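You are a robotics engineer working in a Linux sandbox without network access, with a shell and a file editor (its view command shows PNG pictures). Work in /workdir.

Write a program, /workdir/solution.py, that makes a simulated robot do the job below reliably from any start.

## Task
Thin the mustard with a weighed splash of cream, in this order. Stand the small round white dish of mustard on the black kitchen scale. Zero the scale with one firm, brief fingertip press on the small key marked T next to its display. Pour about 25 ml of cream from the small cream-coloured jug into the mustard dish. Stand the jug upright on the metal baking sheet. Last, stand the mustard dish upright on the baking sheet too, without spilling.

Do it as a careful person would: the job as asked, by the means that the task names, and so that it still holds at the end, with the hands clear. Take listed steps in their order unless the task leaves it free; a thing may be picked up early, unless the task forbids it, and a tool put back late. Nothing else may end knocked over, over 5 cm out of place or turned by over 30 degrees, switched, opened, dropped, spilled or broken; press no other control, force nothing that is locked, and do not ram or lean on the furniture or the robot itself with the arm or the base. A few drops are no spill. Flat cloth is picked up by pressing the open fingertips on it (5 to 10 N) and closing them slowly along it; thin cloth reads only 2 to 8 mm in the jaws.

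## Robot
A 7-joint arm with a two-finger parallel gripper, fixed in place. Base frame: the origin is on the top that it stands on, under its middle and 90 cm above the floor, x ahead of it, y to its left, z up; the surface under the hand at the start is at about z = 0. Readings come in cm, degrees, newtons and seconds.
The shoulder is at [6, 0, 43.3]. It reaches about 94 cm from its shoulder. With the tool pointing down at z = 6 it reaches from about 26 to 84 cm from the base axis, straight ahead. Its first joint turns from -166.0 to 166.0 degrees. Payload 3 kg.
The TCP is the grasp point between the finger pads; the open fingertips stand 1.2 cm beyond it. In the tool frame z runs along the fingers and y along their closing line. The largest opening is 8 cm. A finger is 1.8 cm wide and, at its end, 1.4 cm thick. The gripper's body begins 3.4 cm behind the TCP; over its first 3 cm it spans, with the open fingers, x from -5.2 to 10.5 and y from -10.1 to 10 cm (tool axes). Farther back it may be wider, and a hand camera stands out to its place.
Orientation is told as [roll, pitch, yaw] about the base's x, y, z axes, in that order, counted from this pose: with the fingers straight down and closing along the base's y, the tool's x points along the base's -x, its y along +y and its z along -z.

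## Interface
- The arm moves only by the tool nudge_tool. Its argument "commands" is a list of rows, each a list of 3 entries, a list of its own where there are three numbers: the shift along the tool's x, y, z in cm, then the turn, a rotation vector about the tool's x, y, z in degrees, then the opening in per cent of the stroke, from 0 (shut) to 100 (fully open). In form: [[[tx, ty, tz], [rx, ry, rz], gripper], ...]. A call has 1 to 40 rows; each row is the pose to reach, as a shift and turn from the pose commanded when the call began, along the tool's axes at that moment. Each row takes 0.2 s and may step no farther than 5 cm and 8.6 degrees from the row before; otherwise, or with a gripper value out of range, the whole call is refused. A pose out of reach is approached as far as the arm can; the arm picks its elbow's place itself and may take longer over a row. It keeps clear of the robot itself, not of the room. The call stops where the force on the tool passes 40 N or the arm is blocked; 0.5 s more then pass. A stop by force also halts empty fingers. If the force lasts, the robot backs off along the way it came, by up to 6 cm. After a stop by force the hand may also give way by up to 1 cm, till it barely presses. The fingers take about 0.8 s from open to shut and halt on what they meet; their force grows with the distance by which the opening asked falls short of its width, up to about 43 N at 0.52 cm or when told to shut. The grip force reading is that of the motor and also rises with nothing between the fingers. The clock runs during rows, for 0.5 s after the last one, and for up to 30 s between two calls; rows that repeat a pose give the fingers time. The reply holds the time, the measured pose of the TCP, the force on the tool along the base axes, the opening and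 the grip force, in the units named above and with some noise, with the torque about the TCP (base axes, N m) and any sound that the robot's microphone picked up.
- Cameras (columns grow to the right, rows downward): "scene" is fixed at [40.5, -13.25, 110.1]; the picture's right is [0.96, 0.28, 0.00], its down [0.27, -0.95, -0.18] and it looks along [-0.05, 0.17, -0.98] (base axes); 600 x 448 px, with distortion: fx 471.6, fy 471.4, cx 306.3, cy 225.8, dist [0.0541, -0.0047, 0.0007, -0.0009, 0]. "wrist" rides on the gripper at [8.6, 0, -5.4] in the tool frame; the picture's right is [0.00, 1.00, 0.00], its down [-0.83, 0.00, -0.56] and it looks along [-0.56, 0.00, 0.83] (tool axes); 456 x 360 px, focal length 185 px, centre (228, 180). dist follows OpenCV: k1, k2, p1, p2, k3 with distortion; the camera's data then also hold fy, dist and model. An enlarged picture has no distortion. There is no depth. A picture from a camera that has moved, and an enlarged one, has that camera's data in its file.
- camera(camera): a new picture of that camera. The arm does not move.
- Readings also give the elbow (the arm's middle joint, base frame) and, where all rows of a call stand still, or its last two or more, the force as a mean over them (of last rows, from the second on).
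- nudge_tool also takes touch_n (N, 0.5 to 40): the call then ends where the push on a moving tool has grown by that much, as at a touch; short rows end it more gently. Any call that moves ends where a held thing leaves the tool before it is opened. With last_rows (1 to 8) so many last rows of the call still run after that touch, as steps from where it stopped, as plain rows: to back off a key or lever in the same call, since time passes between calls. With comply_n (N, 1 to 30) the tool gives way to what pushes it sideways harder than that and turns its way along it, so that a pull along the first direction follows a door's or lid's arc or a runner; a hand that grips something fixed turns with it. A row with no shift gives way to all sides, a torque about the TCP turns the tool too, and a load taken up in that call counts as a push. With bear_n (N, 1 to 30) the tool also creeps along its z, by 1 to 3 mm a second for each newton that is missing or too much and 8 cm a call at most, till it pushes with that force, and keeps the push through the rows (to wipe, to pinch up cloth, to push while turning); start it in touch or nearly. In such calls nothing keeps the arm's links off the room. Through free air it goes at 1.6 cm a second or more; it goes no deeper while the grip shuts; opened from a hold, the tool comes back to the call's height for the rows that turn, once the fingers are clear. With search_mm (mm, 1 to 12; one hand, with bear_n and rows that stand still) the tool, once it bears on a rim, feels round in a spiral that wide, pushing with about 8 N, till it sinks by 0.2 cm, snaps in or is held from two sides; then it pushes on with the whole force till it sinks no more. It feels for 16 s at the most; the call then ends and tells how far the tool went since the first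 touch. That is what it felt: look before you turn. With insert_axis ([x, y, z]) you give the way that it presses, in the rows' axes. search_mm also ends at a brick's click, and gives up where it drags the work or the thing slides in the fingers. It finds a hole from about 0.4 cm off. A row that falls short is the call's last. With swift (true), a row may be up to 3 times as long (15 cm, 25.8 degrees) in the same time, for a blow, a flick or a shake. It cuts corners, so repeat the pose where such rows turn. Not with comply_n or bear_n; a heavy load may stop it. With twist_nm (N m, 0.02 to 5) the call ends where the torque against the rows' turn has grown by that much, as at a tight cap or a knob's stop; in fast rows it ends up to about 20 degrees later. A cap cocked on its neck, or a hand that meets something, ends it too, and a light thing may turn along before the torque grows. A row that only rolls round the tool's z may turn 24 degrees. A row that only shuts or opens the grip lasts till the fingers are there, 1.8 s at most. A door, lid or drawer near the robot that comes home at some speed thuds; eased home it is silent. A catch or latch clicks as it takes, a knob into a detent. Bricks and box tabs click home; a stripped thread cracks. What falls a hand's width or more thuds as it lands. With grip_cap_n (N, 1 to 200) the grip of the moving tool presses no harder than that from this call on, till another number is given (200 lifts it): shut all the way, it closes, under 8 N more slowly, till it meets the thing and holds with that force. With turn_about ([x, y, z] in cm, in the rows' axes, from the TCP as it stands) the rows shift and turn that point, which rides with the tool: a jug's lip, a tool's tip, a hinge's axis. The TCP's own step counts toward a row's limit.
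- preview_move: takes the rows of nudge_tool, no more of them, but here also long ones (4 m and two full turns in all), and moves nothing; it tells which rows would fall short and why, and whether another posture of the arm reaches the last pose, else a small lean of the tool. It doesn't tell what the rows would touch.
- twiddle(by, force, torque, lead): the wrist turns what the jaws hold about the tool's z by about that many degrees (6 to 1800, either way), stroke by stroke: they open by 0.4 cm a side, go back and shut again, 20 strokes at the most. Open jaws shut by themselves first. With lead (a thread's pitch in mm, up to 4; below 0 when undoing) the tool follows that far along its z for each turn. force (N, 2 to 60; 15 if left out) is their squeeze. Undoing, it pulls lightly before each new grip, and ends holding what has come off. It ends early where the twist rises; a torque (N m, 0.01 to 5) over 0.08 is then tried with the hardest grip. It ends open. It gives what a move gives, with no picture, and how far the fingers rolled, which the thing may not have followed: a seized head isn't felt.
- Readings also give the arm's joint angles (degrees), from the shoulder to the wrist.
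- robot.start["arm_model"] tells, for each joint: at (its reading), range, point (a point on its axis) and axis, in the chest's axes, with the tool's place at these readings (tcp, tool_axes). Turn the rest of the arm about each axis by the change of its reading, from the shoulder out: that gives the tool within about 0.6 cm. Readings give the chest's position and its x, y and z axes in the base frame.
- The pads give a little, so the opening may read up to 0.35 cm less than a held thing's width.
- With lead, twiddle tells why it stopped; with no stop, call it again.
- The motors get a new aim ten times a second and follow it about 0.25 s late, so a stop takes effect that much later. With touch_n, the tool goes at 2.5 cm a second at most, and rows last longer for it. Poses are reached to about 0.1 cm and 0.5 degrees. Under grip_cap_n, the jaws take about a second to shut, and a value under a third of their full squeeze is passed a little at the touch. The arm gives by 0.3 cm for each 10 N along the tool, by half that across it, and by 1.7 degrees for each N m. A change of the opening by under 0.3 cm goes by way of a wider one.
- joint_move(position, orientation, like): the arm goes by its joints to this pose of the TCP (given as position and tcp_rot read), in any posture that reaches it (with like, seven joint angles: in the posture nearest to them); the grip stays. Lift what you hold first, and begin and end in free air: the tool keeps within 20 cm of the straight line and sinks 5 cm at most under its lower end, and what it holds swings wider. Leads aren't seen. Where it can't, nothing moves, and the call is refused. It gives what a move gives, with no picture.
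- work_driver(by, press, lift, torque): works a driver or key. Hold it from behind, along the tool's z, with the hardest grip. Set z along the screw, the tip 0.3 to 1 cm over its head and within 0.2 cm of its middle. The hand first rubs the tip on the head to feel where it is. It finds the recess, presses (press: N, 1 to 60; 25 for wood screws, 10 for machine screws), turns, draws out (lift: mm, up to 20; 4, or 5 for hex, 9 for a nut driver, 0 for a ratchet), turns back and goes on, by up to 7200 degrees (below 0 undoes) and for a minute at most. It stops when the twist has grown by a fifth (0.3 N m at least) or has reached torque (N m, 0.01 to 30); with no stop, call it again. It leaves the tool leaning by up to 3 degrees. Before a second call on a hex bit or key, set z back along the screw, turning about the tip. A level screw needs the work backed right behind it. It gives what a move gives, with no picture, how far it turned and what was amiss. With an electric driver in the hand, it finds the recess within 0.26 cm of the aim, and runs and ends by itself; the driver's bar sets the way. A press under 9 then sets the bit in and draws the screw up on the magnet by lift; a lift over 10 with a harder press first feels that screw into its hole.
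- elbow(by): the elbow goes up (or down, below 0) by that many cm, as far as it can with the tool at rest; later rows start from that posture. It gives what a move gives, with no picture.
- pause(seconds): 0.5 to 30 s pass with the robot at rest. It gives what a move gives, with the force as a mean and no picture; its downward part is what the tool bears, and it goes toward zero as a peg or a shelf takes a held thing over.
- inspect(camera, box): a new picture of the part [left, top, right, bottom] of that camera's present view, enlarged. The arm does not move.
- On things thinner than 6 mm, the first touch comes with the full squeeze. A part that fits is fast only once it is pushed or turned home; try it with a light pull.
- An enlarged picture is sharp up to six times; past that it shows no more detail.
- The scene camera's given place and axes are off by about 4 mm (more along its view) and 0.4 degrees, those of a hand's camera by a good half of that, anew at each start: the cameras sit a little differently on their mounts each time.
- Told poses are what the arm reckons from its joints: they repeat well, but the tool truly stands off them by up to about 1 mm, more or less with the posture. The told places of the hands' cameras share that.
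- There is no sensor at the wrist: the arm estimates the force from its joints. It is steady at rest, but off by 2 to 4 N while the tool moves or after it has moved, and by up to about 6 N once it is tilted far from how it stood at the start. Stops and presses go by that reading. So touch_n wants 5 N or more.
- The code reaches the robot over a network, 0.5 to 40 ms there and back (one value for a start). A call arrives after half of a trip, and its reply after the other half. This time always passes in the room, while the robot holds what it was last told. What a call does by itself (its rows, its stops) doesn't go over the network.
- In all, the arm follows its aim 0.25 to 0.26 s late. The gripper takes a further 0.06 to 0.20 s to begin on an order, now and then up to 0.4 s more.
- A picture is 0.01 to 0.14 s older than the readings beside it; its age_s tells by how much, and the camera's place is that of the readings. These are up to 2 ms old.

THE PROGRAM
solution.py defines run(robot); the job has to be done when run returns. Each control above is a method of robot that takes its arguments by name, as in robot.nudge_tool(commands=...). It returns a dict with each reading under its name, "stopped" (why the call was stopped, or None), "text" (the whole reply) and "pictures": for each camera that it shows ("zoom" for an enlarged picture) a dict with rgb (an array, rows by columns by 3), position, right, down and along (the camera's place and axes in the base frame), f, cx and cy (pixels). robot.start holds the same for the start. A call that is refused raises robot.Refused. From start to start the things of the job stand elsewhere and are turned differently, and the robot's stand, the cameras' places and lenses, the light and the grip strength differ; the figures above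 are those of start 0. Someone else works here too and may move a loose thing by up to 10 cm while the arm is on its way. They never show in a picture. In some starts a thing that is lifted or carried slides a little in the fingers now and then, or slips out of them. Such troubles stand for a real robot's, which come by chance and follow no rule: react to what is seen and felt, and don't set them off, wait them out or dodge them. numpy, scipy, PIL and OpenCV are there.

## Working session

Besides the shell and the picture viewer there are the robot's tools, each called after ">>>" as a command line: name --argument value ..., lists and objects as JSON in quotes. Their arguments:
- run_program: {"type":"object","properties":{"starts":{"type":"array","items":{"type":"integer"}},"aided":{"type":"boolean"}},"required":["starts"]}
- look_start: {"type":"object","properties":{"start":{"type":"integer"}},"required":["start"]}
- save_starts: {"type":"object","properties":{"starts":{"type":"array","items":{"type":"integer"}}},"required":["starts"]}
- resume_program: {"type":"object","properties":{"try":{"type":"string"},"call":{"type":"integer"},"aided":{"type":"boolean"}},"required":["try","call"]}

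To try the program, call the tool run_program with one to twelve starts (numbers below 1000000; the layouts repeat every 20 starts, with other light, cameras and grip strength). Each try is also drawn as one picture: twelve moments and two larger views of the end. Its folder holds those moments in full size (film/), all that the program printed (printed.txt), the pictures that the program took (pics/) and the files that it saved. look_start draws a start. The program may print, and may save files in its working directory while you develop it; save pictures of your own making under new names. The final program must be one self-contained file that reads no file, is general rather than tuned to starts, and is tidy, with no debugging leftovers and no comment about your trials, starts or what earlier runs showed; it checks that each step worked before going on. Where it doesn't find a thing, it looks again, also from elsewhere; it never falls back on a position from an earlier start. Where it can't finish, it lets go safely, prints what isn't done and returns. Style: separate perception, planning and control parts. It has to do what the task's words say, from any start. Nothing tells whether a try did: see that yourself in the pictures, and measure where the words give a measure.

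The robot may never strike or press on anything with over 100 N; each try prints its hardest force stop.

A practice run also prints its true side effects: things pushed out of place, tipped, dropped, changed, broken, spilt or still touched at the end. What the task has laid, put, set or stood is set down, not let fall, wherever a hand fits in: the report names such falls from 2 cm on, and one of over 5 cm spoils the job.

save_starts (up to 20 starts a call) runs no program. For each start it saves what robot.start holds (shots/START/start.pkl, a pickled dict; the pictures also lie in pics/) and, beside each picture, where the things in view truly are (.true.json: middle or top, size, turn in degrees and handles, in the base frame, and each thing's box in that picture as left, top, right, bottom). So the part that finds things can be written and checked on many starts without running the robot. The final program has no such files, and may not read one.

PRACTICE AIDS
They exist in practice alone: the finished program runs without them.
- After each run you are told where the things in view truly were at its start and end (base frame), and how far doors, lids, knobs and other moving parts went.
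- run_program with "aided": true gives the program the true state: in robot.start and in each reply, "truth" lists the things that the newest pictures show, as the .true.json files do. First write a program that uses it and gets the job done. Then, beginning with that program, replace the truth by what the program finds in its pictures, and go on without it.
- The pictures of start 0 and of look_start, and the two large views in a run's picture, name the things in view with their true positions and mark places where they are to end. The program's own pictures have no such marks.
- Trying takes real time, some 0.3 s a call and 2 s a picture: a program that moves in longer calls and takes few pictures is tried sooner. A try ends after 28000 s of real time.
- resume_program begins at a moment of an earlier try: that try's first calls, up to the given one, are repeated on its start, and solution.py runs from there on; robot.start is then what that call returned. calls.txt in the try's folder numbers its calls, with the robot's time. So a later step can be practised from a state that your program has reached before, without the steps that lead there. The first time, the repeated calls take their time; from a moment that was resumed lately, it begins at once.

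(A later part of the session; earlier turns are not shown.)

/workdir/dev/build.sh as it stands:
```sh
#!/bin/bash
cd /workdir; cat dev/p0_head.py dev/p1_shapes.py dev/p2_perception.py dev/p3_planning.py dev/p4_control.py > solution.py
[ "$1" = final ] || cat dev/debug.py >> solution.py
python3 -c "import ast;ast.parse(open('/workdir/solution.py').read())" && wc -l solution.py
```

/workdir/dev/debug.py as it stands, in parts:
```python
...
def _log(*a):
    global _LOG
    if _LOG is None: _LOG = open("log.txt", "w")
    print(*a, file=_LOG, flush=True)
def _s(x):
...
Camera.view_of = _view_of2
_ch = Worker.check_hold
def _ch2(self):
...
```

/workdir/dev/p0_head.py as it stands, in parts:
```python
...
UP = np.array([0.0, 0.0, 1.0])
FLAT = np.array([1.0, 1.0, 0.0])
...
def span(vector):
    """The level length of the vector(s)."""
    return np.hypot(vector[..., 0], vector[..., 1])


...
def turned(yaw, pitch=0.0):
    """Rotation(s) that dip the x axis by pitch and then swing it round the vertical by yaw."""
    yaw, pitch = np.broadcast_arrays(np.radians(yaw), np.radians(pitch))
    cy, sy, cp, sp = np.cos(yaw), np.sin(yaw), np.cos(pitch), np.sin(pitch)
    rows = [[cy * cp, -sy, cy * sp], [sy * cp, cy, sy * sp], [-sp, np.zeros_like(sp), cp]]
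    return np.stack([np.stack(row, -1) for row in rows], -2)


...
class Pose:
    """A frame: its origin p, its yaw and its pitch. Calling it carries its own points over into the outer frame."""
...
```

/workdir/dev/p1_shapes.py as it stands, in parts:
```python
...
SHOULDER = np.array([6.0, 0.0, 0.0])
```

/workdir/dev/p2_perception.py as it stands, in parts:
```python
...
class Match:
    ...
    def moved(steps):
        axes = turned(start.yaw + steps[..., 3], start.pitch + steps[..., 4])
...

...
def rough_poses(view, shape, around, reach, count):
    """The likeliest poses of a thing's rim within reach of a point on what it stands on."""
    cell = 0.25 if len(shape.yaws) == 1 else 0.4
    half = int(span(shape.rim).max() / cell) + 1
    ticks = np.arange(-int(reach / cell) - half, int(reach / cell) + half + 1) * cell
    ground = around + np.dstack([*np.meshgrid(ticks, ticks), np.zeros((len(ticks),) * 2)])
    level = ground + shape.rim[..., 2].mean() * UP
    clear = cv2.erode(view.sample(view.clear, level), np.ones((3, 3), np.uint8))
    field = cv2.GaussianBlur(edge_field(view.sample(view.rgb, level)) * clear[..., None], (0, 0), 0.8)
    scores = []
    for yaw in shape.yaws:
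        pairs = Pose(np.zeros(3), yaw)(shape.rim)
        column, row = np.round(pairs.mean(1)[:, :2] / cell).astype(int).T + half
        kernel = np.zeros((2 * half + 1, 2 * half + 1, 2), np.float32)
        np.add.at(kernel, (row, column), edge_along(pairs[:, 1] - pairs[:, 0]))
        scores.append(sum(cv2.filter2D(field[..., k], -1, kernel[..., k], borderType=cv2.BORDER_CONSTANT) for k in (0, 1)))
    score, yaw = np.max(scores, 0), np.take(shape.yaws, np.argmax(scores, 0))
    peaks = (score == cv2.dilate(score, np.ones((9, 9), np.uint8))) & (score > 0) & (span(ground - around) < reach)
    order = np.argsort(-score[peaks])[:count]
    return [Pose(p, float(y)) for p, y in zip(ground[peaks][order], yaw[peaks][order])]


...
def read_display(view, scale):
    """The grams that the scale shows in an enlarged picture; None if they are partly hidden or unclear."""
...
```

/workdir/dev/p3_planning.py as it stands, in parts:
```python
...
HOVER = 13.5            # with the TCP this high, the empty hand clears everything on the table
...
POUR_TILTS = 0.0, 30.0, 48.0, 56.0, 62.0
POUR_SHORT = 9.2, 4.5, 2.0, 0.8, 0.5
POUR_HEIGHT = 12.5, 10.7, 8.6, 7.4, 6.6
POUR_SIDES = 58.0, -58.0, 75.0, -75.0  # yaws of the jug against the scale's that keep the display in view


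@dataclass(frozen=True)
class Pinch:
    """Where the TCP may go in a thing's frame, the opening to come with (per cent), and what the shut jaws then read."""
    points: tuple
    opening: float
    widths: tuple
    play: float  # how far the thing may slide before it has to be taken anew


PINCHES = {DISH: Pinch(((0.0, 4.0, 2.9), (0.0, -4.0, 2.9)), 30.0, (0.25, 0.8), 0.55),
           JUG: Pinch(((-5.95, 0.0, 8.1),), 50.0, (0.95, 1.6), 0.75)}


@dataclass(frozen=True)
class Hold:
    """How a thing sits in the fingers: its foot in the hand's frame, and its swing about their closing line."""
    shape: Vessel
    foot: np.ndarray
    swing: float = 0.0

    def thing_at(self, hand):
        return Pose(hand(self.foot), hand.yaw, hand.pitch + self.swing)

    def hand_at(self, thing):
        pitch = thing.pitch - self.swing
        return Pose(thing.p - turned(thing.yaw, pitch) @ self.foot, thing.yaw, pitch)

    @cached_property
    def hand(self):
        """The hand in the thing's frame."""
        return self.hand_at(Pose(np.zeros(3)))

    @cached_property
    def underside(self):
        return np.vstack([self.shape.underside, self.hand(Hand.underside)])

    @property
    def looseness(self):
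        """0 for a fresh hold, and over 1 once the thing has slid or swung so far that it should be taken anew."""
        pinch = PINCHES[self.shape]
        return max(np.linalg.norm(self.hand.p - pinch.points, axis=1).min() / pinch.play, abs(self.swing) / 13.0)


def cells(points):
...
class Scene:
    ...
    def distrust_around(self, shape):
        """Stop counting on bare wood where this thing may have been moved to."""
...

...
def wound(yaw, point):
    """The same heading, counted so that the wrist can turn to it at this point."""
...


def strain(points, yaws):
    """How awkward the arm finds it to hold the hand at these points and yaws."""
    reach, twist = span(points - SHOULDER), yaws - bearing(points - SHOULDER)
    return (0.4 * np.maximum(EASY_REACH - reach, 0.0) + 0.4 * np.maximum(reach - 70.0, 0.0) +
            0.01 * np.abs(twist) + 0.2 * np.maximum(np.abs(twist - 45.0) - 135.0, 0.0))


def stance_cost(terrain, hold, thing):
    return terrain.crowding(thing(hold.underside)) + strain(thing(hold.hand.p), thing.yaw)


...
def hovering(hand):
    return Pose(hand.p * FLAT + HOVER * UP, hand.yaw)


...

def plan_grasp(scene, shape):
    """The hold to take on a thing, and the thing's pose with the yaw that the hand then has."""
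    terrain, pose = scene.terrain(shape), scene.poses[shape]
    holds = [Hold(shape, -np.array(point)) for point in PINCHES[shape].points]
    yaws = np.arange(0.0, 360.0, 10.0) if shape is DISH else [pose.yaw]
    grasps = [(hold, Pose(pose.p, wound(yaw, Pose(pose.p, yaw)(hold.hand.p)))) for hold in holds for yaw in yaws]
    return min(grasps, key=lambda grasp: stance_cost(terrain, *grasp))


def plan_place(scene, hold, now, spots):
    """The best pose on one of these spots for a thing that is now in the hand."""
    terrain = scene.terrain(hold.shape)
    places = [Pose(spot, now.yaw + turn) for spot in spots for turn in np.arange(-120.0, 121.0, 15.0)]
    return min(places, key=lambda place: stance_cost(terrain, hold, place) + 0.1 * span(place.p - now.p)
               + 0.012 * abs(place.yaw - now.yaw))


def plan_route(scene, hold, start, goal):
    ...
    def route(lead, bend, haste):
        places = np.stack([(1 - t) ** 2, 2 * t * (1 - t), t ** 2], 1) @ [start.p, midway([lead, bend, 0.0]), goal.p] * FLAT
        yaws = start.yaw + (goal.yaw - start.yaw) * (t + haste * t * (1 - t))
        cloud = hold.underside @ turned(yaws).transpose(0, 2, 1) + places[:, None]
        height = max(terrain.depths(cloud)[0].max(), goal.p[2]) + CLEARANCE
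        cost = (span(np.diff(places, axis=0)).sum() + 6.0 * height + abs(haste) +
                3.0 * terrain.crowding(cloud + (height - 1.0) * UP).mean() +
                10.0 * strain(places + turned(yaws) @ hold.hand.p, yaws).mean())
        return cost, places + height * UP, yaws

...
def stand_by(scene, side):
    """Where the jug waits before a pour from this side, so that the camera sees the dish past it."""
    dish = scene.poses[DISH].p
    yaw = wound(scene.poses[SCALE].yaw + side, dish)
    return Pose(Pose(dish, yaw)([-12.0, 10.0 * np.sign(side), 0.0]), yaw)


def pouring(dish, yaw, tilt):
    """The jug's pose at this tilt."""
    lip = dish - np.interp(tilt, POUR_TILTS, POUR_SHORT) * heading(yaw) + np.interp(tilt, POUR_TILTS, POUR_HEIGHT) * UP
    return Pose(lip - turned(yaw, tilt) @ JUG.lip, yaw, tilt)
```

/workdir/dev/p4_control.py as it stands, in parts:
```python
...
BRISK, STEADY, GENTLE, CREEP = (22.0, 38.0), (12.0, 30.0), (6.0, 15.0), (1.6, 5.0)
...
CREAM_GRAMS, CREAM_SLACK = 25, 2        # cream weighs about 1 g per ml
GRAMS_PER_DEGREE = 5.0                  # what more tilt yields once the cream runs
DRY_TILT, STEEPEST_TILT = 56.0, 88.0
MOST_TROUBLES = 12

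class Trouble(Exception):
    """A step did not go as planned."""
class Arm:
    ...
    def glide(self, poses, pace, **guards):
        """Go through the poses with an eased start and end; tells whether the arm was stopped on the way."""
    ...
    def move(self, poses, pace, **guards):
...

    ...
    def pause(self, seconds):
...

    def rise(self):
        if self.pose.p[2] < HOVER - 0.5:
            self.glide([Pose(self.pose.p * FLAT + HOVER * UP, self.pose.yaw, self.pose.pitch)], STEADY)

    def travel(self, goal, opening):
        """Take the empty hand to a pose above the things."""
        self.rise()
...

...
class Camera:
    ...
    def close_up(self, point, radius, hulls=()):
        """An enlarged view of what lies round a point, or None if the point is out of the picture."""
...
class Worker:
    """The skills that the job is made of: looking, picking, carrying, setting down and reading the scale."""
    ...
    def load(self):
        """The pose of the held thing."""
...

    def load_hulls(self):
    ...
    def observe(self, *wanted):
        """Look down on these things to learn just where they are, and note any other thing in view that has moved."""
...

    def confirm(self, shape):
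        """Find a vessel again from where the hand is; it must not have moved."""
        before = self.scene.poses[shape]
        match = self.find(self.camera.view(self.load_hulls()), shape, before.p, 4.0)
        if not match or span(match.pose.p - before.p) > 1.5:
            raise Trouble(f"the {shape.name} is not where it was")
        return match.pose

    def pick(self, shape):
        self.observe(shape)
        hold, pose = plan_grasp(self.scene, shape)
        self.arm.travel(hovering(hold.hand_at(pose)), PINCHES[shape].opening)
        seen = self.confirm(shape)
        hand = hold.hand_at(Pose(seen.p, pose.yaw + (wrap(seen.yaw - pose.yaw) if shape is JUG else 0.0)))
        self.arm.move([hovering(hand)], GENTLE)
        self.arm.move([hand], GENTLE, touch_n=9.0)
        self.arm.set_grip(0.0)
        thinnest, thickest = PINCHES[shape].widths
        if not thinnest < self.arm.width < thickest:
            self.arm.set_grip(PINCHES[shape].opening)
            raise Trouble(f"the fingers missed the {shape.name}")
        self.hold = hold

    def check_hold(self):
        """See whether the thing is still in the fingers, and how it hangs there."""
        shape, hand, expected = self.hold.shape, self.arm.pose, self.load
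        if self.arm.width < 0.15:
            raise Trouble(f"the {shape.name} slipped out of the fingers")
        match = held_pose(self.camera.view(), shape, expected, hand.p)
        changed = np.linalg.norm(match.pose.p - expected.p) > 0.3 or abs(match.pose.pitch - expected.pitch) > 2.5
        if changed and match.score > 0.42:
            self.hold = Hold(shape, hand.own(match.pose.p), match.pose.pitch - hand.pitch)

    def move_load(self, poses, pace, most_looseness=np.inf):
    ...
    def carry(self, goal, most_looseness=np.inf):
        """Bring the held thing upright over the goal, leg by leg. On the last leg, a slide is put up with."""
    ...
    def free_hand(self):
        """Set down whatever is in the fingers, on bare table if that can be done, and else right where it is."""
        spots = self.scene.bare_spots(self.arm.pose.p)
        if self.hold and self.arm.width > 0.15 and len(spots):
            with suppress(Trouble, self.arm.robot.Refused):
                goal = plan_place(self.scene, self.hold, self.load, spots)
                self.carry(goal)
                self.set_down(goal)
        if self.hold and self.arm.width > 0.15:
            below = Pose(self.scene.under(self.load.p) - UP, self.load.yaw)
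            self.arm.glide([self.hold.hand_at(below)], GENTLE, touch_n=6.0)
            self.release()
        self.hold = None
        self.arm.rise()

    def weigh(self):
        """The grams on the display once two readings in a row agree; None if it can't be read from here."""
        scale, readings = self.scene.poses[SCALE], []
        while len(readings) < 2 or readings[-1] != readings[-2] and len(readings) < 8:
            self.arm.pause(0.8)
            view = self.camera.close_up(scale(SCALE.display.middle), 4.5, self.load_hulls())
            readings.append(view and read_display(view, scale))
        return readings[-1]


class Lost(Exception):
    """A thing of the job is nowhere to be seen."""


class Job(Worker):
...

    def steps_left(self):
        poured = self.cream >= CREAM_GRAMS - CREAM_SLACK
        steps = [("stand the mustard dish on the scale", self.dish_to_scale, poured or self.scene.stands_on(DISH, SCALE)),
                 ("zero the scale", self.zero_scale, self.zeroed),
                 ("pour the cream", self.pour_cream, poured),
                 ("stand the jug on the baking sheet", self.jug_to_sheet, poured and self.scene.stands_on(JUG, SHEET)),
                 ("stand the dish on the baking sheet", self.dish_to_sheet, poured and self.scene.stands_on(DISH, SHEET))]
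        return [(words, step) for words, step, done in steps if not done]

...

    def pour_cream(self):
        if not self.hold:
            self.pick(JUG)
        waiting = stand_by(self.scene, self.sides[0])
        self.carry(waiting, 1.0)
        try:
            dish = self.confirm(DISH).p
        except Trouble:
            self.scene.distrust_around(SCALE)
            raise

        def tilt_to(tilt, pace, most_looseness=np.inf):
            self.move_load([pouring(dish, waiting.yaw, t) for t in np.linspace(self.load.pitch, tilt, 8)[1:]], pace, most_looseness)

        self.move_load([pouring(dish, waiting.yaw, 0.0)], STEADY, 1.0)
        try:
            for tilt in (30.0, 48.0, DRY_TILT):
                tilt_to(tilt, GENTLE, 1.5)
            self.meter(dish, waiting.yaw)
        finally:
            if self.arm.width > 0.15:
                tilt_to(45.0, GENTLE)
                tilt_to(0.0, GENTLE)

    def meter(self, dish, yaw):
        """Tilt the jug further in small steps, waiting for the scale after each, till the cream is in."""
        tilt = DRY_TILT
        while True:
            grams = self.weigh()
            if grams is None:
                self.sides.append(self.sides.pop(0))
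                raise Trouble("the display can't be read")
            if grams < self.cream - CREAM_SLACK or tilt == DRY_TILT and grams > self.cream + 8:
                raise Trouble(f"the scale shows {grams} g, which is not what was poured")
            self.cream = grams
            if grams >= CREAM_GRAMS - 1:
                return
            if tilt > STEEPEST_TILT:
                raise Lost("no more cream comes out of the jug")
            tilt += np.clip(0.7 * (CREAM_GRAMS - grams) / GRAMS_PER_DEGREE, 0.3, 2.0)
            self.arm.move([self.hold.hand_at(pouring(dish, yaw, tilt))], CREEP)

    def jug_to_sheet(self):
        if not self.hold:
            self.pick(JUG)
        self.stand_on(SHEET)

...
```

```bash
cd /workdir && python3 - <<'E'
def edit(path,*pairs):
    s=open(path).read()
    for a,b in pairs:
        assert s.count(a)==1,(path,a,s.count(a)); s=s.replace(a,b)
    open(path,'w').write(s)
open('/workdir/dev/ed.py','w').write('''def edit(path,*pairs):
    path='/workdir/dev/'+path; s=open(path).read()
    for a,b in pairs:
        assert s.count(a)==1,(path,a,s.count(a)); s=s.replace(a,b)
    open(path,'w').write(s)
def between(path,a,b,new):
    path='/workdir/dev/'+path; s=open(path).read(); i=s.index(a); j=s.index(b,i) if b else len(s)
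    open(path,'w').write(s[:i]+new+s[j:])
''')
exec(open('/workdir/dev/ed.py').read())
edit('p2_perception.py',
('''    peaks = (score == cv2.dilate(score, np.ones((9, 9), np.uint8))) & (score > 0) & (span(ground - around) < reach)
''','''    possible = (span(ground - around) < reach) & (span(ground - SHOULDER) > 16.0) & (span(ground - SHOULDER) < 88.0)
    peaks = (score == cv2.dilate(score, np.ones((9, 9), np.uint8))) & (score > 0) & possible
'''))
between('p3_planning.py','@dataclass(frozen=True)\nclass Pinch','@dataclass(frozen=True)\nclass Hold','''@dataclass(frozen=True)
class Pinch:
    """How a thing is taken."""
    points: tuple   # where the TCP may go, in the thing's frame
    leans: tuple    # how far the hand may lean back from it, the best first
    opening: float  # to come down with, in per cent
    widths: tuple   # the least and the most that the shut jaws then read
    play: float     # how far the thing may slide before it has to be taken anew


# The dish is taken by its wall, the jug by the top of its handle. Leaning back keeps the display in view while pouring.
PINCHES = {DISH: Pinch(((0.0, 4.0, 2.9), (0.0, -4.0, 2.9)), (0.0,), 30.0, (0.25, 0.8), 0.55),
           JUG: Pinch(((-5.95, 0.0, 8.1),), (8.0, 0.0), 50.0, (0.95, 1.6), 0.75)}


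''')
edit('p3_planning.py',
('''abs(self.swing) / 13.0)''','''(self.swing - 8.0) / 13.0)'''),
('''"""0 for a fresh hold, and over 1''','''"""About 0 for a fresh hold, and over 1'''),
('''    @cached_property
    def underside(self):''','''    @cached_property
    def wrist(self):
        return self.hand(25.0 * UP)

    @cached_property
    def underside(self):'''),
('''strain(thing(hold.hand.p), thing.yaw)''','''strain(thing(hold.wrist), thing.yaw)'''),
('''turned(yaws) @ hold.hand.p, yaws)''','''turned(yaws) @ hold.wrist, yaws)'''),
('''to hold the hand at these points and yaws''','''to have its wrist at these points, with the hand at these yaws'''),
('''    return Pose(hand.p * FLAT + HOVER * UP, hand.yaw)''','''    return Pose(hand.p * FLAT + HOVER * UP, hand.yaw, hand.pitch)'''),
('''[-12.0, 10.0 * np.sign(side), 0.0]''','''[-7.0, 12.0 * np.sign(side), 0.0]'''),
('''POUR_SIDES = 58.0, -58.0, 75.0, -75.0 ''','''POUR_SIDES = 58.0, -58.0, 68.0, -68.0 '''),
)
between('p3_planning.py','def plan_grasp','def plan_place','''def plan_grasp(scene, shape):
    """The hold to take on a thing, and the thing's pose with the yaw that the hand then has."""
    terrain, pose, pinch = scene.terrain(shape), scene.poses[shape], PINCHES[shape]
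    holds = [Hold(shape, -turned(0.0, lean) @ point, lean) for point in pinch.points for lean in pinch.leans]
    yaws = np.arange(0.0, 360.0, 10.0) if shape is DISH else [pose.yaw]
    grasps = [(hold, Pose(pose.p, wound(yaw, Pose(pose.p, yaw)(hold.wrist)))) for hold in holds for yaw in yaws]
    return min(grasps, key=lambda grasp: stance_cost(terrain, *grasp) + pinch.leans.index(grasp[0].swing))


''')
between('p4_control.py','    def confirm','        self.arm.move([hovering(hand)], GENTLE)','''    def confirm(self, shape, pose):
        """A vessel's pose as seen from where the hand is now; it must not have been moved."""
        match = fit(self.camera.view(self.load_hulls()), shape, pose, (0.4, 0.4, 0.0, shape.yaw_doubt / 2, 0.0))
        if match.score < shape.least_score or span(match.pose.p - pose.p) > 1.5:
            raise Trouble(f"the {shape.name} is not where it was")
        return match.pose

    def pick(self, shape):
        self.observe(shape)
        hold, pose = plan_grasp(self.scene, shape)
        self.arm.travel(hovering(hold.hand_at(pose)), PINCHES[shape].opening)
        hand = hold.hand_at(self.confirm(shape, pose))
''')
between('p4_control.py','    def weigh(self)','class Lost','''    def read_scale(self):
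        """The grams on the display a moment from now; None if it can't be read from here."""
        scale = self.scene.poses[SCALE]
        for _ in range(3):
            self.arm.pause(0.8)
            view = self.camera.close_up(scale(SCALE.display.middle), 4.5, self.load_hulls())
            grams = read_display(view, scale) if view else None
            if grams is not None:
                return grams
        return None

    def weigh(self):
        """The grams on the display once it has settled, or None."""
        before, grams = np.inf, self.read_scale()
        for _ in range(6):
            if grams not in (None, before):
                before, grams = grams, self.read_scale()
        return grams


''')
between('p4_control.py','    def pour_cream','    def jug_to_sheet','''    def pour_cream(self):
        self.pick(JUG)
        waiting = stand_by(self.scene, self.sides[0])
        self.carry(waiting, 1.0)
        try:
            dish = Pose(self.confirm(DISH, self.scene.poses[DISH]).p, waiting.yaw)
        except Trouble:
            self.scene.distrust_around(SCALE)
            raise
        self.move_load([pouring(dish, 0.0)], STEADY, 1.0)
        try:
            for tilt in (30.0, SAFE_TILT, DRY_TILT):
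                self.tilt_jug(dish, tilt, 1.5)
            self.meter(dish)
            self.tilt_jug(dish, SAFE_TILT)
            self.cream = self.weigh() or self.cream
        finally:
            if self.arm.width > EMPTY:
                self.tilt_jug(dish, 0.0)
        if not self.poured:
            raise Trouble(f"only {self.cream} g of cream is in the dish")

    def tilt_jug(self, dish, tilt, most_looseness=np.inf):
        self.move_load([pouring(dish, between) for between in np.linspace(self.load.pitch, tilt, 12)[1:]], GENTLE, most_looseness)

    def meter(self, dish):
        """Tilt the jug a little further whenever the scale stands still, till the cream is in."""
        tilt = DRY_TILT
        while self.cream < CREAM_GRAMS - 1:
            grams = self.read_scale()
            if grams is None:
                self.sides.append(self.sides.pop(0))
                raise Trouble("the display can't be read")
            if grams < -CREAM_SLACK:
                raise Trouble("the dish is off the scale")
            if tilt > STEEPEST_TILT:
                raise Lost("no more cream comes out of the jug")
            if grams == self.cream:
                tilt += np.clip(0.7 * (CREAM_GRAMS - grams) / GRAMS_PER_DEGREE, 0.3, 2.0)
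                self.arm.move([self.hold.hand_at(pouring(dish, tilt))], CREEP)
            self.cream = grams

''')
between('p3_planning.py','def pouring',None,'''def pouring(dish, tilt):
    """The jug's pose at this tilt, pouring along the x axis of the dish's pose."""
    lip = dish([-np.interp(tilt, POUR_TILTS, POUR_SHORT), 0.0, np.interp(tilt, POUR_TILTS, POUR_HEIGHT)])
    return Pose(lip - turned(dish.yaw, tilt) @ JUG.lip, dish.yaw, tilt)
''')
s=open('/workdir/dev/p4_control.py').read()
s=s.replace('self.arm.width < 0.15','self.arm.width < EMPTY').replace('self.arm.width > 0.15','self.arm.width > EMPTY')
open('/workdir/dev/p4_control.py','w').write(s)
edit('p4_control.py',
('''DRY_TILT, STEEPEST_TILT = 56.0, 88.0
''','''SAFE_TILT, DRY_TILT, STEEPEST_TILT = 46.0, 56.0, 88.0
EMPTY = 0.15                            # shut jaws that read less hold nothing
'''),
('''    def steps_left(self):
        poured = self.cream >= CREAM_GRAMS - CREAM_SLACK
''','''    @property
    def poured(self):
        return self.cream >= CREAM_GRAMS - CREAM_SLACK

    def steps_left(self):
        poured = self.poured
'''),
('''            self.glide([Pose(self.pose.p * FLAT + HOVER * UP, self.pose.yaw, self.pose.pitch)], STEADY)''','''            self.glide([hovering(self.pose)], STEADY)'''))
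edit('debug.py',('''_ch = Worker.check_hold''','''_fit = fit
def fit(*a, **k):
    import sys
    r = _fit(*a, **k)
    if sys._getframe(1).f_code.co_name == "confirm": _log("      confirm", *map(_s, a[1:3]), "->", _s(r))
    return r
_ch = Worker.check_hold'''))
E
dev/build.sh
```

```text
1250 solution.py
```

>>> run_program --starts '[40,42,43,44,46,47,49,50,53,54,57,52]'

```text
start 40: the program ran to its end; ended at 239 s after 165 calls; force stops 0; side effects: none; picture: runs/010_start40/film.png
truly, at the start (base frame, cm): mustard dish middle [52.8, 33.8, 1.6], turned -176.0 degrees; kitchen scale pan top [54.8, 17.0, 1.8], turned -90.0 degrees; kitchen scale tare button middle [44.4, 11.5, 1.9], slid to -0.0 (shut 0.0, open 0.2); milk jug middle [21.8, 22.1, 5.0], turned 151.0 degrees; baking sheet top [48.5, -9.5, 0.4], turned 0.0 degrees; kitchen scale middle [53.0, 17.0, 0.9], turned -90.0 degrees; spoon middle [24.5, 11.5, 0.9], turned 6.0 degrees; teaspoon middle [22.5, 7.0, 0.7], turned -2.0 degrees; baking sheet middle [48.5, -9.5, 0.9], turned 0.0 degrees; whisk middle [25.0, -10.5, 2.7], turned -87.0 degrees
truly, at the end (base frame, cm): mustard dish middle [40.4, -9.4, 2.0], turned 155.0 degrees; kitchen scale pan top [54.8, 17.0, 1.8], turned -90.0 degrees; kitchen scale tare button middle [44.4, 11.5, 1.9], slid to -0.0 (shut 0.0, open 0.2); milk jug middle [55.4, -8.1, 5.4], turned -122.0 degrees; baking sheet top [48.5, -9.5, 0.4], turned 0.0 degrees; baking sheet middle [48.5, -9.5, 0.9], turned 0.0 degrees; whisk middle [25.0, -10.5, 2.7], turned -87.0 degrees; kitchen scale middle [53.0, 17.0, 0.9], turned -90.0 degrees; tongs middle [18.9, -11.2, 1.5], turned -92.0 degrees; teaspoon middle [22.5, 7.0, 0.7], turned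 -2.0 degrees; spoon middle [24.5, 11.5, 0.9], turned 6.0 degrees
truly, parts that move: kitchen scale tare button slides from 0 (shut) to 2 (open) mm: -0 at the start, -0 to -0 on the way, -0 at the end
trouble: observe the baking sheet is not where it was
Done: 25 g of cream is in the mustard; the jug and the dish stand on the baking sheet.

start 42: the program ran to its end; ended at 268 s after 182 calls; force stops 0; side effects: none; picture: runs/010_start42/film.png
truly, at the start (base frame, cm): mustard dish middle [62.0, 29.8, 1.6], turned -147.0 degrees; kitchen scale pan top [54.8, 12.0, 1.8], turned -90.0 degrees; kitchen scale tare button middle [44.4, 6.5, 1.9], slid to -0.0 (shut 0.0, open 0.2); milk jug middle [16.3, 29.5, 5.0], turned -82.0 degrees; baking sheet top [48.5, -14.5, 0.4], turned 0.0 degrees; kitchen scale middle [53.0, 12.0, 0.9], turned -90.0 degrees; baking sheet middle [48.5, -14.5, 0.9], turned 0.0 degrees; spoon middle [24.5, 6.5, 0.9], turned 6.0 degrees; teaspoon middle [22.5, 2.0, 0.7], turned -2.0 degrees; whisk middle [25.0, -15.5, 2.7], turned -87.0 degrees
truly, at the end (base frame, cm): mustard dish middle [40.2, -14.6, 2.0], turned -147.0 degrees; kitchen scale pan top [54.8, 12.0, 1.8], turned -90.0 degrees; kitchen scale tare button middle [44.4, 6.5, 1.9], slid to -0.0 (shut 0.0, open 0.2); milk jug middle [55.2, -13.4, 5.4], turned -122.0 degrees; baking sheet top [48.5, -14.5, 0.4], turned 0.0 degrees; baking sheet middle [48.5, -14.5, 0.9], turned 0.0 degrees; whisk middle [25.0, -15.5, 2.7], turned -87.0 degrees; kitchen scale middle [53.0, 12.0, 0.9], turned -90.0 degrees; tongs middle [18.9, -16.2, 1.5], turned -92.0 degrees; teaspoon middle [22.5, 2.0, 0.7], turned -2.0 degrees; spoon middle [24.5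, 6.5, 0.9], turned 6.0 degrees
truly, parts that move: kitchen scale tare button slides from 0 (shut) to 2 (open) mm: -0 at the start, -0 to -0 on the way, -0 at the end
trouble: stand_on the scale is not where it was
Done: 25 g of cream is in the mustard; the jug and the dish stand on the baking sheet.

start 43: the program ran to its end; ended at 224 s after 149 calls; force stops 0; side effects: none; picture: runs/010_start43/film.png
truly, at the start (base frame, cm): mustard dish middle [44.3, 38.4, 1.6], turned -89.0 degrees; kitchen scale pan top [54.8, 12.0, 1.8], turned -90.0 degrees; kitchen scale tare button middle [44.4, 6.5, 1.9], slid to -0.0 (shut 0.0, open 0.2); milk jug middle [22.5, 28.1, 5.0], turned 7.0 degrees; baking sheet top [55.1, -15.0, 0.4], turned 170.0 degrees; small glass bowl middle [31.4, 50.8, 2.3], turned -90.0 degrees; spoon middle [24.5, 6.5, 0.9], turned 6.0 degrees
truly, at the end (base frame, cm): mustard dish middle [62.8, -16.4, 2.0], turned 165.0 degrees; kitchen scale pan top [54.8, 12.0, 1.8], turned -90.0 degrees; kitchen scale tare button middle [44.4, 6.5, 1.9], slid to -0.0 (shut 0.0, open 0.2); milk jug middle [46.4, -12.2, 5.4], turned -122.0 degrees; baking sheet top [55.1, -15.0, 0.4], turned 170.0 degrees; baking sheet middle [55.1, -15.0, 0.9], turned 170.0 degrees; kitchen scale middle [53.0, 12.0, 0.9], turned -90.0 degrees; whisk middle [25.0, -15.5, 2.7], turned -87.0 degrees; teaspoon middle [22.5, 2.0, 0.7], turned -2.0 degrees; tongs middle [18.9, -16.2, 1.5], turned -92.0 degrees; spoon middle [24.5, 6.5, 0.9], turned 6.0 degrees
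truly, parts that move: kitchen scale tare button slides from 0 (shut) to 2 (open) mm: -0 at the start, -0 to -0 on the way, -0 at the end
Done: 25 g of cream is in the mustard; the jug and the dish stand on the baking sheet.

start 44: the program ran to its end; ended at 257 s after 169 calls; force stops 0; side effects: none; picture: runs/010_start44/film.png
truly, at the start (base frame, cm): mustard dish middle [36.5, 44.3, 1.6], turned 72.0 degrees; kitchen scale pan top [54.8, 17.0, 1.8], turned -90.0 degrees; kitchen scale tare button middle [44.4, 11.5, 1.9], slid to -0.0 (shut 0.0, open 0.2); milk jug middle [14.6, 45.4, 5.0], turned 125.0 degrees; baking sheet top [48.5, -9.5, 0.4], turned 0.0 degrees; kitchen scale middle [53.0, 17.0, 0.9], turned -90.0 degrees; spoon middle [24.5, 11.5, 0.9], turned 6.0 degrees; teaspoon middle [22.5, 7.0, 0.7], turned -2.0 degrees; baking sheet middle [48.5, -9.5, 0.9], turned 0.0 degrees; whisk middle [25.0, -10.5, 2.7], turned -87.0 degrees
truly, at the end (base frame, cm): mustard dish middle [41.1, -10.2, 2.0], turned 40.0 degrees; kitchen scale pan top [54.8, 17.0, 1.8], turned -90.0 degrees; kitchen scale tare button middle [44.4, 11.5, 1.9], slid to -0.0 (shut 0.0, open 0.2); milk jug middle [54.8, -8.0, 5.4], turned -122.0 degrees; baking sheet top [48.5, -9.5, 0.4], turned 0.0 degrees; baking sheet middle [48.5, -9.5, 0.9], turned 0.0 degrees; whisk middle [25.0, -10.5, 2.7], turned -87.0 degrees
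truly, parts that move: kitchen scale tare button slides from 0 (shut) to 2 (open) mm: -0 at the start, -0 to -0 on the way, -0 at the end
trouble: observe the baking sheet is not where it was
Done: 27 g of cream is in the mustard; the jug and the dish stand on the baking sheet.

start 46: the program ran to its end; ended at 239 s after 157 calls; force stops 0; side effects: none; picture: runs/010_start46/film.png
truly, at the start (base frame, cm): mustard dish middle [56.3, -8.6, 1.6], turned 167.0 degrees; kitchen scale pan top [50.8, -26.7, 1.8], turned -135.0 degrees; kitchen scale tare button middle [39.5, -23.3, 1.9], slid to -0.0 (shut 0.0, open 0.2); milk jug middle [25.0, 14.5, 5.0], turned 108.0 degrees; baking sheet top [27.6, -41.0, 0.4], turned -45.0 degrees; baking sheet middle [27.6, -41.0, 0.9], turned -45.0 degrees; whisk middle [10.3, -25.1, 2.7], turned -132.0 degrees; teaspoon middle [20.9, -11.0, 0.7], turned -47.0 degrees; spoon middle [25.5, -9.2, 0.9], turned -39.0 degrees; tongs middle [5.5, -21.3, 1.5], turned -137.0 degrees; kitchen scale middle [49.5, -25.4, 0.9], turned -135.0 degrees
truly, at the end (base frame, cm): mustard dish middle [21.7, -35.2, 2.0], turned 163.0 degrees; kitchen scale pan top [50.8, -26.7, 1.8], turned -135.0 degrees; kitchen scale tare button middle [39.5, -23.3, 1.9], slid to -0.0 (shut 0.0, open 0.2); milk jug middle [33.6, -44.7, 5.4], turned -167.0 degrees; baking sheet top [27.6, -41.0, 0.4], turned -45.0 degrees; baking sheet middle [27.6, -41.0, 0.9], turned -45.0 degrees; whisk middle [10.3, -25.1, 2.7], turned -132.0 degrees; kitchen scale middle [49.5, -25.4, 0.9], turned -135.0 degrees; tongs middle [5.5, -21.3, 1.5], turned -137.0 degrees; teaspoon middle [20.9, -11.0, 0.7], turned -47.0 degrees;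 spoon middle [25.5, -9.2, 0.9], turned -39.0 degrees
truly, parts that move: kitchen scale tare button slides from 0 (shut) to 2 (open) mm: -0 at the start, -0 to -0 on the way, -0 at the end
trouble: observe the baking sheet is not where it was
Done: 25 g of cream is in the mustard; the jug and the dish stand on the baking sheet.

start 47: the program ran to its end; ended at 220 s after 157 calls; force stops 0; side effects: none; picture: runs/010_start47/film.png
truly, at the start (base frame, cm): mustard dish middle [60.7, -15.4, 1.6], turned 32.0 degrees; kitchen scale pan top [50.8, -26.7, 1.8], turned -135.0 degrees; kitchen scale tare button middle [39.5, -23.3, 1.9], slid to -0.0 (shut 0.0, open 0.2); milk jug middle [52.7, 7.5, 5.0], turned 109.0 degrees; baking sheet top [30.1, -47.7, 0.4], turned -47.0 degrees; baking sheet middle [30.1, -47.7, 0.9], turned -47.0 degrees; kitchen scale middle [49.5, -25.4, 0.9], turned -135.0 degrees; whisk middle [10.3, -25.1, 2.7], turned -132.0 degrees; spoon middle [25.5, -9.2, 0.9], turned -39.0 degrees; teaspoon middle [20.9, -11.0, 0.7], turned -47.0 degrees; tongs middle [5.5, -21.3, 1.5], turned -137.0 degrees
truly, at the end (base frame, cm): mustard dish middle [37.6, -51.3, 2.0], turned -60.0 degrees; kitchen scale pan top [50.8, -26.7, 1.8], turned -135.0 degrees; kitchen scale tare button middle [39.5, -23.3, 1.9], slid to -0.0 (shut 0.0, open 0.2); milk jug middle [24.8, -40.0, 5.4], turned -167.0 degrees; baking sheet top [30.1, -47.7, 0.4], turned -47.0 degrees; baking sheet middle [30.1, -47.7, 0.9], turned -47.0 degrees; whisk middle [10.3, -25.1, 2.7], turned -132.0 degrees; kitchen scale middle [49.5, -25.4, 0.9], turned -135.0 degrees; tongs middle [5.5, -21.3, 1.5], turned -137.0 degrees
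truly, parts that move: kitchen scale tare button slides from 0 (shut) to 2 (open) mm: -0 at the start, -0 to -0 on the way, -0 at the end
Done: 26 g of cream is in the mustard; the jug and the dish stand on the baking sheet.

start 49: the program ran to its end; ended at 207 s after 146 calls; force stops 0; side effects: none; picture: runs/010_start49/film.png
truly, at the start (base frame, cm): mustard dish middle [66.0, 37.1, 1.6], turned 170.0 degrees; kitchen scale pan top [54.8, 22.0, 1.8], turned -90.0 degrees; kitchen scale tare button middle [44.4, 16.5, 1.9], slid to -0.0 (shut 0.0, open 0.2); milk jug middle [28.0, 31.0, 5.0], turned -104.0 degrees; baking sheet top [53.2, -9.2, 0.4], turned -177.0 degrees; baking sheet middle [53.2, -9.2, 0.9], turned -177.0 degrees; kitchen scale middle [53.0, 22.0, 0.9], turned -90.0 degrees; whisk middle [25.0, -5.5, 2.7], turned -87.0 degrees; spoon middle [24.5, 16.5, 0.9], turned 6.0 degrees; tongs middle [18.9, -6.2, 1.5], turned -92.0 degrees
truly, at the end (base frame, cm): mustard dish middle [61.0, -6.0, 2.0], turned -129.0 degrees; kitchen scale pan top [54.8, 22.0, 1.8], turned -90.0 degrees; kitchen scale tare button middle [44.4, 16.5, 1.9], slid to -0.0 (shut 0.0, open 0.2); milk jug middle [43.8, -8.4, 5.4], turned -122.0 degrees; baking sheet top [53.2, -9.2, 0.4], turned -177.0 degrees; baking sheet middle [53.2, -9.2, 0.9], turned -177.0 degrees; whisk middle [25.0, -5.5, 2.7], turned -87.0 degrees; kitchen scale middle [53.0, 22.0, 0.9], turned -90.0 degrees; tongs middle [18.9, -6.2, 1.5], turned -92.0 degrees
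truly, parts that move: kitchen scale tare button slides from 0 (shut) to 2 (open) mm: -0 at the start, -0 to -0 on the way, -0 at the end
Done: 25 g of cream is in the mustard; the jug and the dish stand on the baking sheet.

start 50: the program ran to its end; ended at 169 s after 88 calls; force stops 0; side effects: none; picture: runs/010_start50/film.png
truly, at the start (base frame, cm): mustard dish middle [65.8, 27.0, 1.6], turned -93.0 degrees; kitchen scale pan top [54.8, 12.0, 1.8], turned -90.0 degrees; kitchen scale tare button middle [44.4, 6.5, 1.9], slid to -0.0 (shut 0.0, open 0.2); milk jug middle [13.0, 30.6, 5.0], turned 138.0 degrees; baking sheet top [48.5, -14.5, 0.4], turned 0.0 degrees; small glass bowl middle [31.4, 50.8, 2.3], turned -90.0 degrees; rectangular dish middle [27.3, 70.3, 3.4], turned -90.0 degrees; zucchini stick middle [61.9, 51.0, 1.9], turned -110.0 degrees
truly, at the end (base frame, cm): mustard dish middle [56.8, 11.7, 3.4], turned -92.0 degrees; kitchen scale pan top [54.8, 12.0, 1.8], turned -90.0 degrees; kitchen scale tare button middle [44.4, 6.5, 1.9], slid to -0.0 (shut 0.0, open 0.2); milk jug middle [34.2, 32.2, 5.0], turned 172.0 degrees; baking sheet top [48.5, -14.5, 0.4], turned 0.0 degrees; spoon middle [24.5, 6.5, 0.9], turned 6.0 degrees; small glass bowl middle [31.4, 50.8, 2.3], turned -90.0 degrees; kitchen scale middle [53.0, 12.0, 0.9], turned -90.0 degrees; teaspoon middle [22.5, 2.0, 0.7], turned -2.0 degrees; zucchini stick middle [61.9, 51.0, 1.9], turned -110.0 degrees
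truly, parts that move: kitchen scale tare button slides from 0 (shut) to 2 (open) mm: -0 at the start, -0 to -0 on the way, -0 at the end
trouble: carry stopped in row 7: the held thing left the tool; the commanded pose is now the measured one
trouble: carry the jug has slid in the fingers
trouble: survey the arm fell short of its aim
trouble: survey the arm fell short of its aim
trouble: survey the arm fell short of its aim
trouble: survey the arm fell short of its aim
trouble: survey the arm fell short of its aim
trouble: survey the arm fell short of its aim
trouble: survey the arm fell short of its aim
trouble: survey the arm fell short of its aim
trouble: survey the arm fell short of its aim
trouble: survey the arm fell short of its aim
Stopped, as the arm fell short of its aim. Not done: stand the mustard dish on the scale; pour the cream; stand the jug on the baking sheet; stand the dish on the baking sheet.

start 53: the program ran to its end; ended at 219 s after 160 calls; force stops 0; side effects: none; picture: runs/010_start53/film.png
truly, at the start (base frame, cm): mustard dish middle [64.0, -7.6, 1.6], turned -107.0 degrees; kitchen scale pan top [54.3, -23.2, 1.8], turned -135.0 degrees; kitchen scale tare button middle [43.1, -19.7, 1.9], slid to -0.0 (shut 0.0, open 0.2); milk jug middle [46.6, 4.1, 5.0], turned -132.0 degrees; baking sheet top [31.1, -37.5, 0.4], turned -45.0 degrees; baking sheet middle [31.1, -37.5, 0.9], turned -45.0 degrees; kitchen scale middle [53.0, -21.9, 0.9], turned -135.0 degrees; whisk middle [13.8, -21.6, 2.7], turned -132.0 degrees; spoon middle [29.0, -5.7, 0.9], turned -39.0 degrees; teaspoon middle [24.4, -7.4, 0.7], turned -47.0 degrees; tongs middle [9.0, -17.7, 1.5], turned -137.0 degrees
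truly, at the end (base frame, cm): mustard dish middle [25.4, -31.6, 2.0], turned -139.0 degrees; kitchen scale pan top [54.3, -23.2, 1.8], turned -135.0 degrees; kitchen scale tare button middle [43.1, -19.7, 1.9], slid to -0.0 (shut 0.0, open 0.2); milk jug middle [37.0, -41.0, 5.4], turned -167.0 degrees; baking sheet top [31.1, -37.5, 0.4], turned -45.0 degrees; baking sheet middle [31.1, -37.5, 0.9], turned -45.0 degrees; whisk middle [13.8, -21.6, 2.7], turned -132.0 degrees; kitchen scale middle [53.0, -21.9, 0.9], turned -135.0 degrees; tongs middle [9.0, -17.7, 1.5], turned -137.0 degrees; teaspoon middle [24.4, -7.4, 0.7], turned -47.0 degrees; spoon middle [29.0, -5.7, 0.9], turned -39.0 degrees
truly, parts that move: kitchen scale tare button slides from 0 (shut) to 2 (open) mm: -0 at the start, -0 to -0 on the way, -0 at the end
Done: 25 g of cream is in the mustard; the jug and the dish stand on the baking sheet.

start 54: the program ran to its end; ended at 290 s after 186 calls; force stops 0; side effects: none; picture: runs/010_start54/film.png
truly, at the start (base frame, cm): mustard dish middle [22.2, 44.5, 1.6], turned 37.0 degrees; kitchen scale pan top [40.9, 36.6, 1.8], turned -45.0 degrees; kitchen scale tare button middle [37.4, 25.4, 1.9], slid to -0.0 (shut 0.0, open 0.2); milk jug middle [7.8, 34.0, 5.0], turned -160.0 degrees; baking sheet top [55.2, 13.4, 0.4], turned 45.0 degrees; kitchen scale middle [39.6, 35.4, 0.9], turned -45.0 degrees; baking sheet middle [55.2, 13.4, 0.9], turned 45.0 degrees
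truly, at the end (base frame, cm): mustard dish middle [47.6, 10.4, 2.0], turned 37.0 degrees; kitchen scale pan top [40.9, 36.6, 1.8], turned -45.0 degrees; kitchen scale tare button middle [37.4, 25.4, 1.9], slid to -0.0 (shut 0.0, open 0.2); milk jug middle [59.0, 19.5, 5.4], turned -77.0 degrees; baking sheet top [55.2, 13.4, 0.4], turned 45.0 degrees; baking sheet middle [55.2, 13.4, 0.9], turned 45.0 degrees; whisk middle [39.2, -3.9, 2.7], turned -42.0 degrees; kitchen scale middle [39.6, 35.4, 0.9], turned -45.0 degrees; tongs middle [35.4, -8.6, 1.5], turned -47.0 degrees; teaspoon middle [25.1, 6.7, 0.7], turned 43.0 degrees; spoon middle [23.3, 11.3, 0.9], turned 51.0 degrees
truly, parts that move: kitchen scale tare button slides from 0 (shut) to 2 (open) mm: -0 at the start, -0 to -0 on the way, -0 at the end
trouble: stand_on the baking sheet is not where it was
Done: 25 g of cream is in the mustard; the jug and the dish stand on the baking sheet.

start 57: the program ran to its end; ended at 311 s after 194 calls; force stops 0; side effects: none; picture: runs/010_start57/film.png
truly, at the start (base frame, cm): mustard dish middle [54.0, 8.7, 1.6], turned 105.0 degrees; kitchen scale pan top [54.3, -23.2, 1.8], turned -135.0 degrees; kitchen scale tare button middle [43.1, -19.7, 1.9], slid to -0.0 (shut 0.0, open 0.2); milk jug middle [45.5, -2.8, 5.0], turned 120.0 degrees; baking sheet top [31.1, -37.5, 0.4], turned -45.0 degrees; baking sheet middle [31.1, -37.5, 0.9], turned -45.0 degrees; whisk middle [13.8, -21.6, 2.7], turned -132.0 degrees; tongs middle [9.0, -17.7, 1.5], turned -137.0 degrees; teaspoon middle [24.4, -7.4, 0.7], turned -47.0 degrees
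truly, at the end (base frame, cm): mustard dish middle [25.8, -32.5, 2.0], turned 18.0 degrees; kitchen scale pan top [54.3, -23.2, 1.8], turned -135.0 degrees; kitchen scale tare button middle [43.1, -19.7, 1.9], slid to -0.0 (shut 0.0, open 0.2); milk jug middle [37.0, -40.9, 5.4], turned 178.0 degrees; baking sheet top [31.1, -37.5, 0.4], turned -45.0 degrees; baking sheet middle [31.1, -37.5, 0.9], turned -45.0 degrees; whisk middle [13.8, -21.6, 2.7], turned -132.0 degrees; kitchen scale middle [53.0, -21.9, 0.9], turned -135.0 degrees; tongs middle [9.0, -17.7, 1.5], turned -137.0 degrees; teaspoon middle [24.4, -7.4, 0.7], turned -47.0 degrees; spoon middle [29.0, -5.7, 0.9], turned -39.0 degrees
truly, parts that move: kitchen scale tare button slides from 0 (shut) to 2 (open) mm: -0 at the start, -0 to -0 on the way, -0 at the end
trouble: carry the mustard dish slipped out of the fingers
trouble: carry the mustard dish slipped out of the fingers
Done: 25 g of cream is in the mustard; the jug and the dish stand on the baking sheet.

start 52: the program ran to its end; ended at 221 s after 153 calls; force stops 0; side effects: none; picture: runs/010_start52/film.png
truly, at the start (base frame, cm): mustard dish middle [38.5, 40.1, 1.6], turned 58.0 degrees; kitchen scale pan top [54.8, 17.0, 1.8], turned -90.0 degrees; kitchen scale tare button middle [44.4, 11.5, 1.9], slid to -0.0 (shut 0.0, open 0.2); milk jug middle [13.6, 40.9, 5.0], turned 158.0 degrees; baking sheet top [48.5, -9.5, 0.4], turned 0.0 degrees; baking sheet middle [48.5, -9.5, 0.9], turned 0.0 degrees; whisk middle [25.0, -10.5, 2.7], turned -87.0 degrees; tongs middle [18.9, -11.2, 1.5], turned -92.0 degrees; teaspoon middle [22.5, 7.0, 0.7], turned -2.0 degrees; kitchen scale middle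 [53.0, 17.0, 0.9], turned -90.0 degrees; spoon middle [24.5, 11.5, 0.9], turned 6.0 degrees
truly, at the end (base frame, cm): mustard dish middle [40.4, -9.8, 2.0], turned 26.0 degrees; kitchen scale pan top [54.8, 17.0, 1.8], turned -90.0 degrees; kitchen scale tare button middle [44.4, 11.5, 1.9], slid to -0.0 (shut 0.0, open 0.2); milk jug middle [55.7, -9.0, 5.4], turned -122.0 degrees; baking sheet top [48.5, -9.5, 0.4], turned 0.0 degrees; baking sheet middle [48.5, -9.5, 0.9], turned 0.0 degrees; whisk middle [25.0, -10.5, 2.7], turned -87.0 degrees; kitchen scale middle [53.0, 17.0, 0.9], turned -90.0 degrees; tongs middle [18.9, -11.2, 1.5], turned -92.0 degrees; teaspoon middle [22.5, 7.0, 0.7], turned -2.0 degrees; spoon middle [24.5, 11.5, 0.9], turned 6.0 degrees
truly, parts that move: kitchen scale tare button slides from 0 (shut) to 2 (open) mm: -0 at the start, -0 to -0 on the way, -0 at the end
Done: 25 g of cream is in the mustard; the jug and the dish stand on the baking sheet.
```

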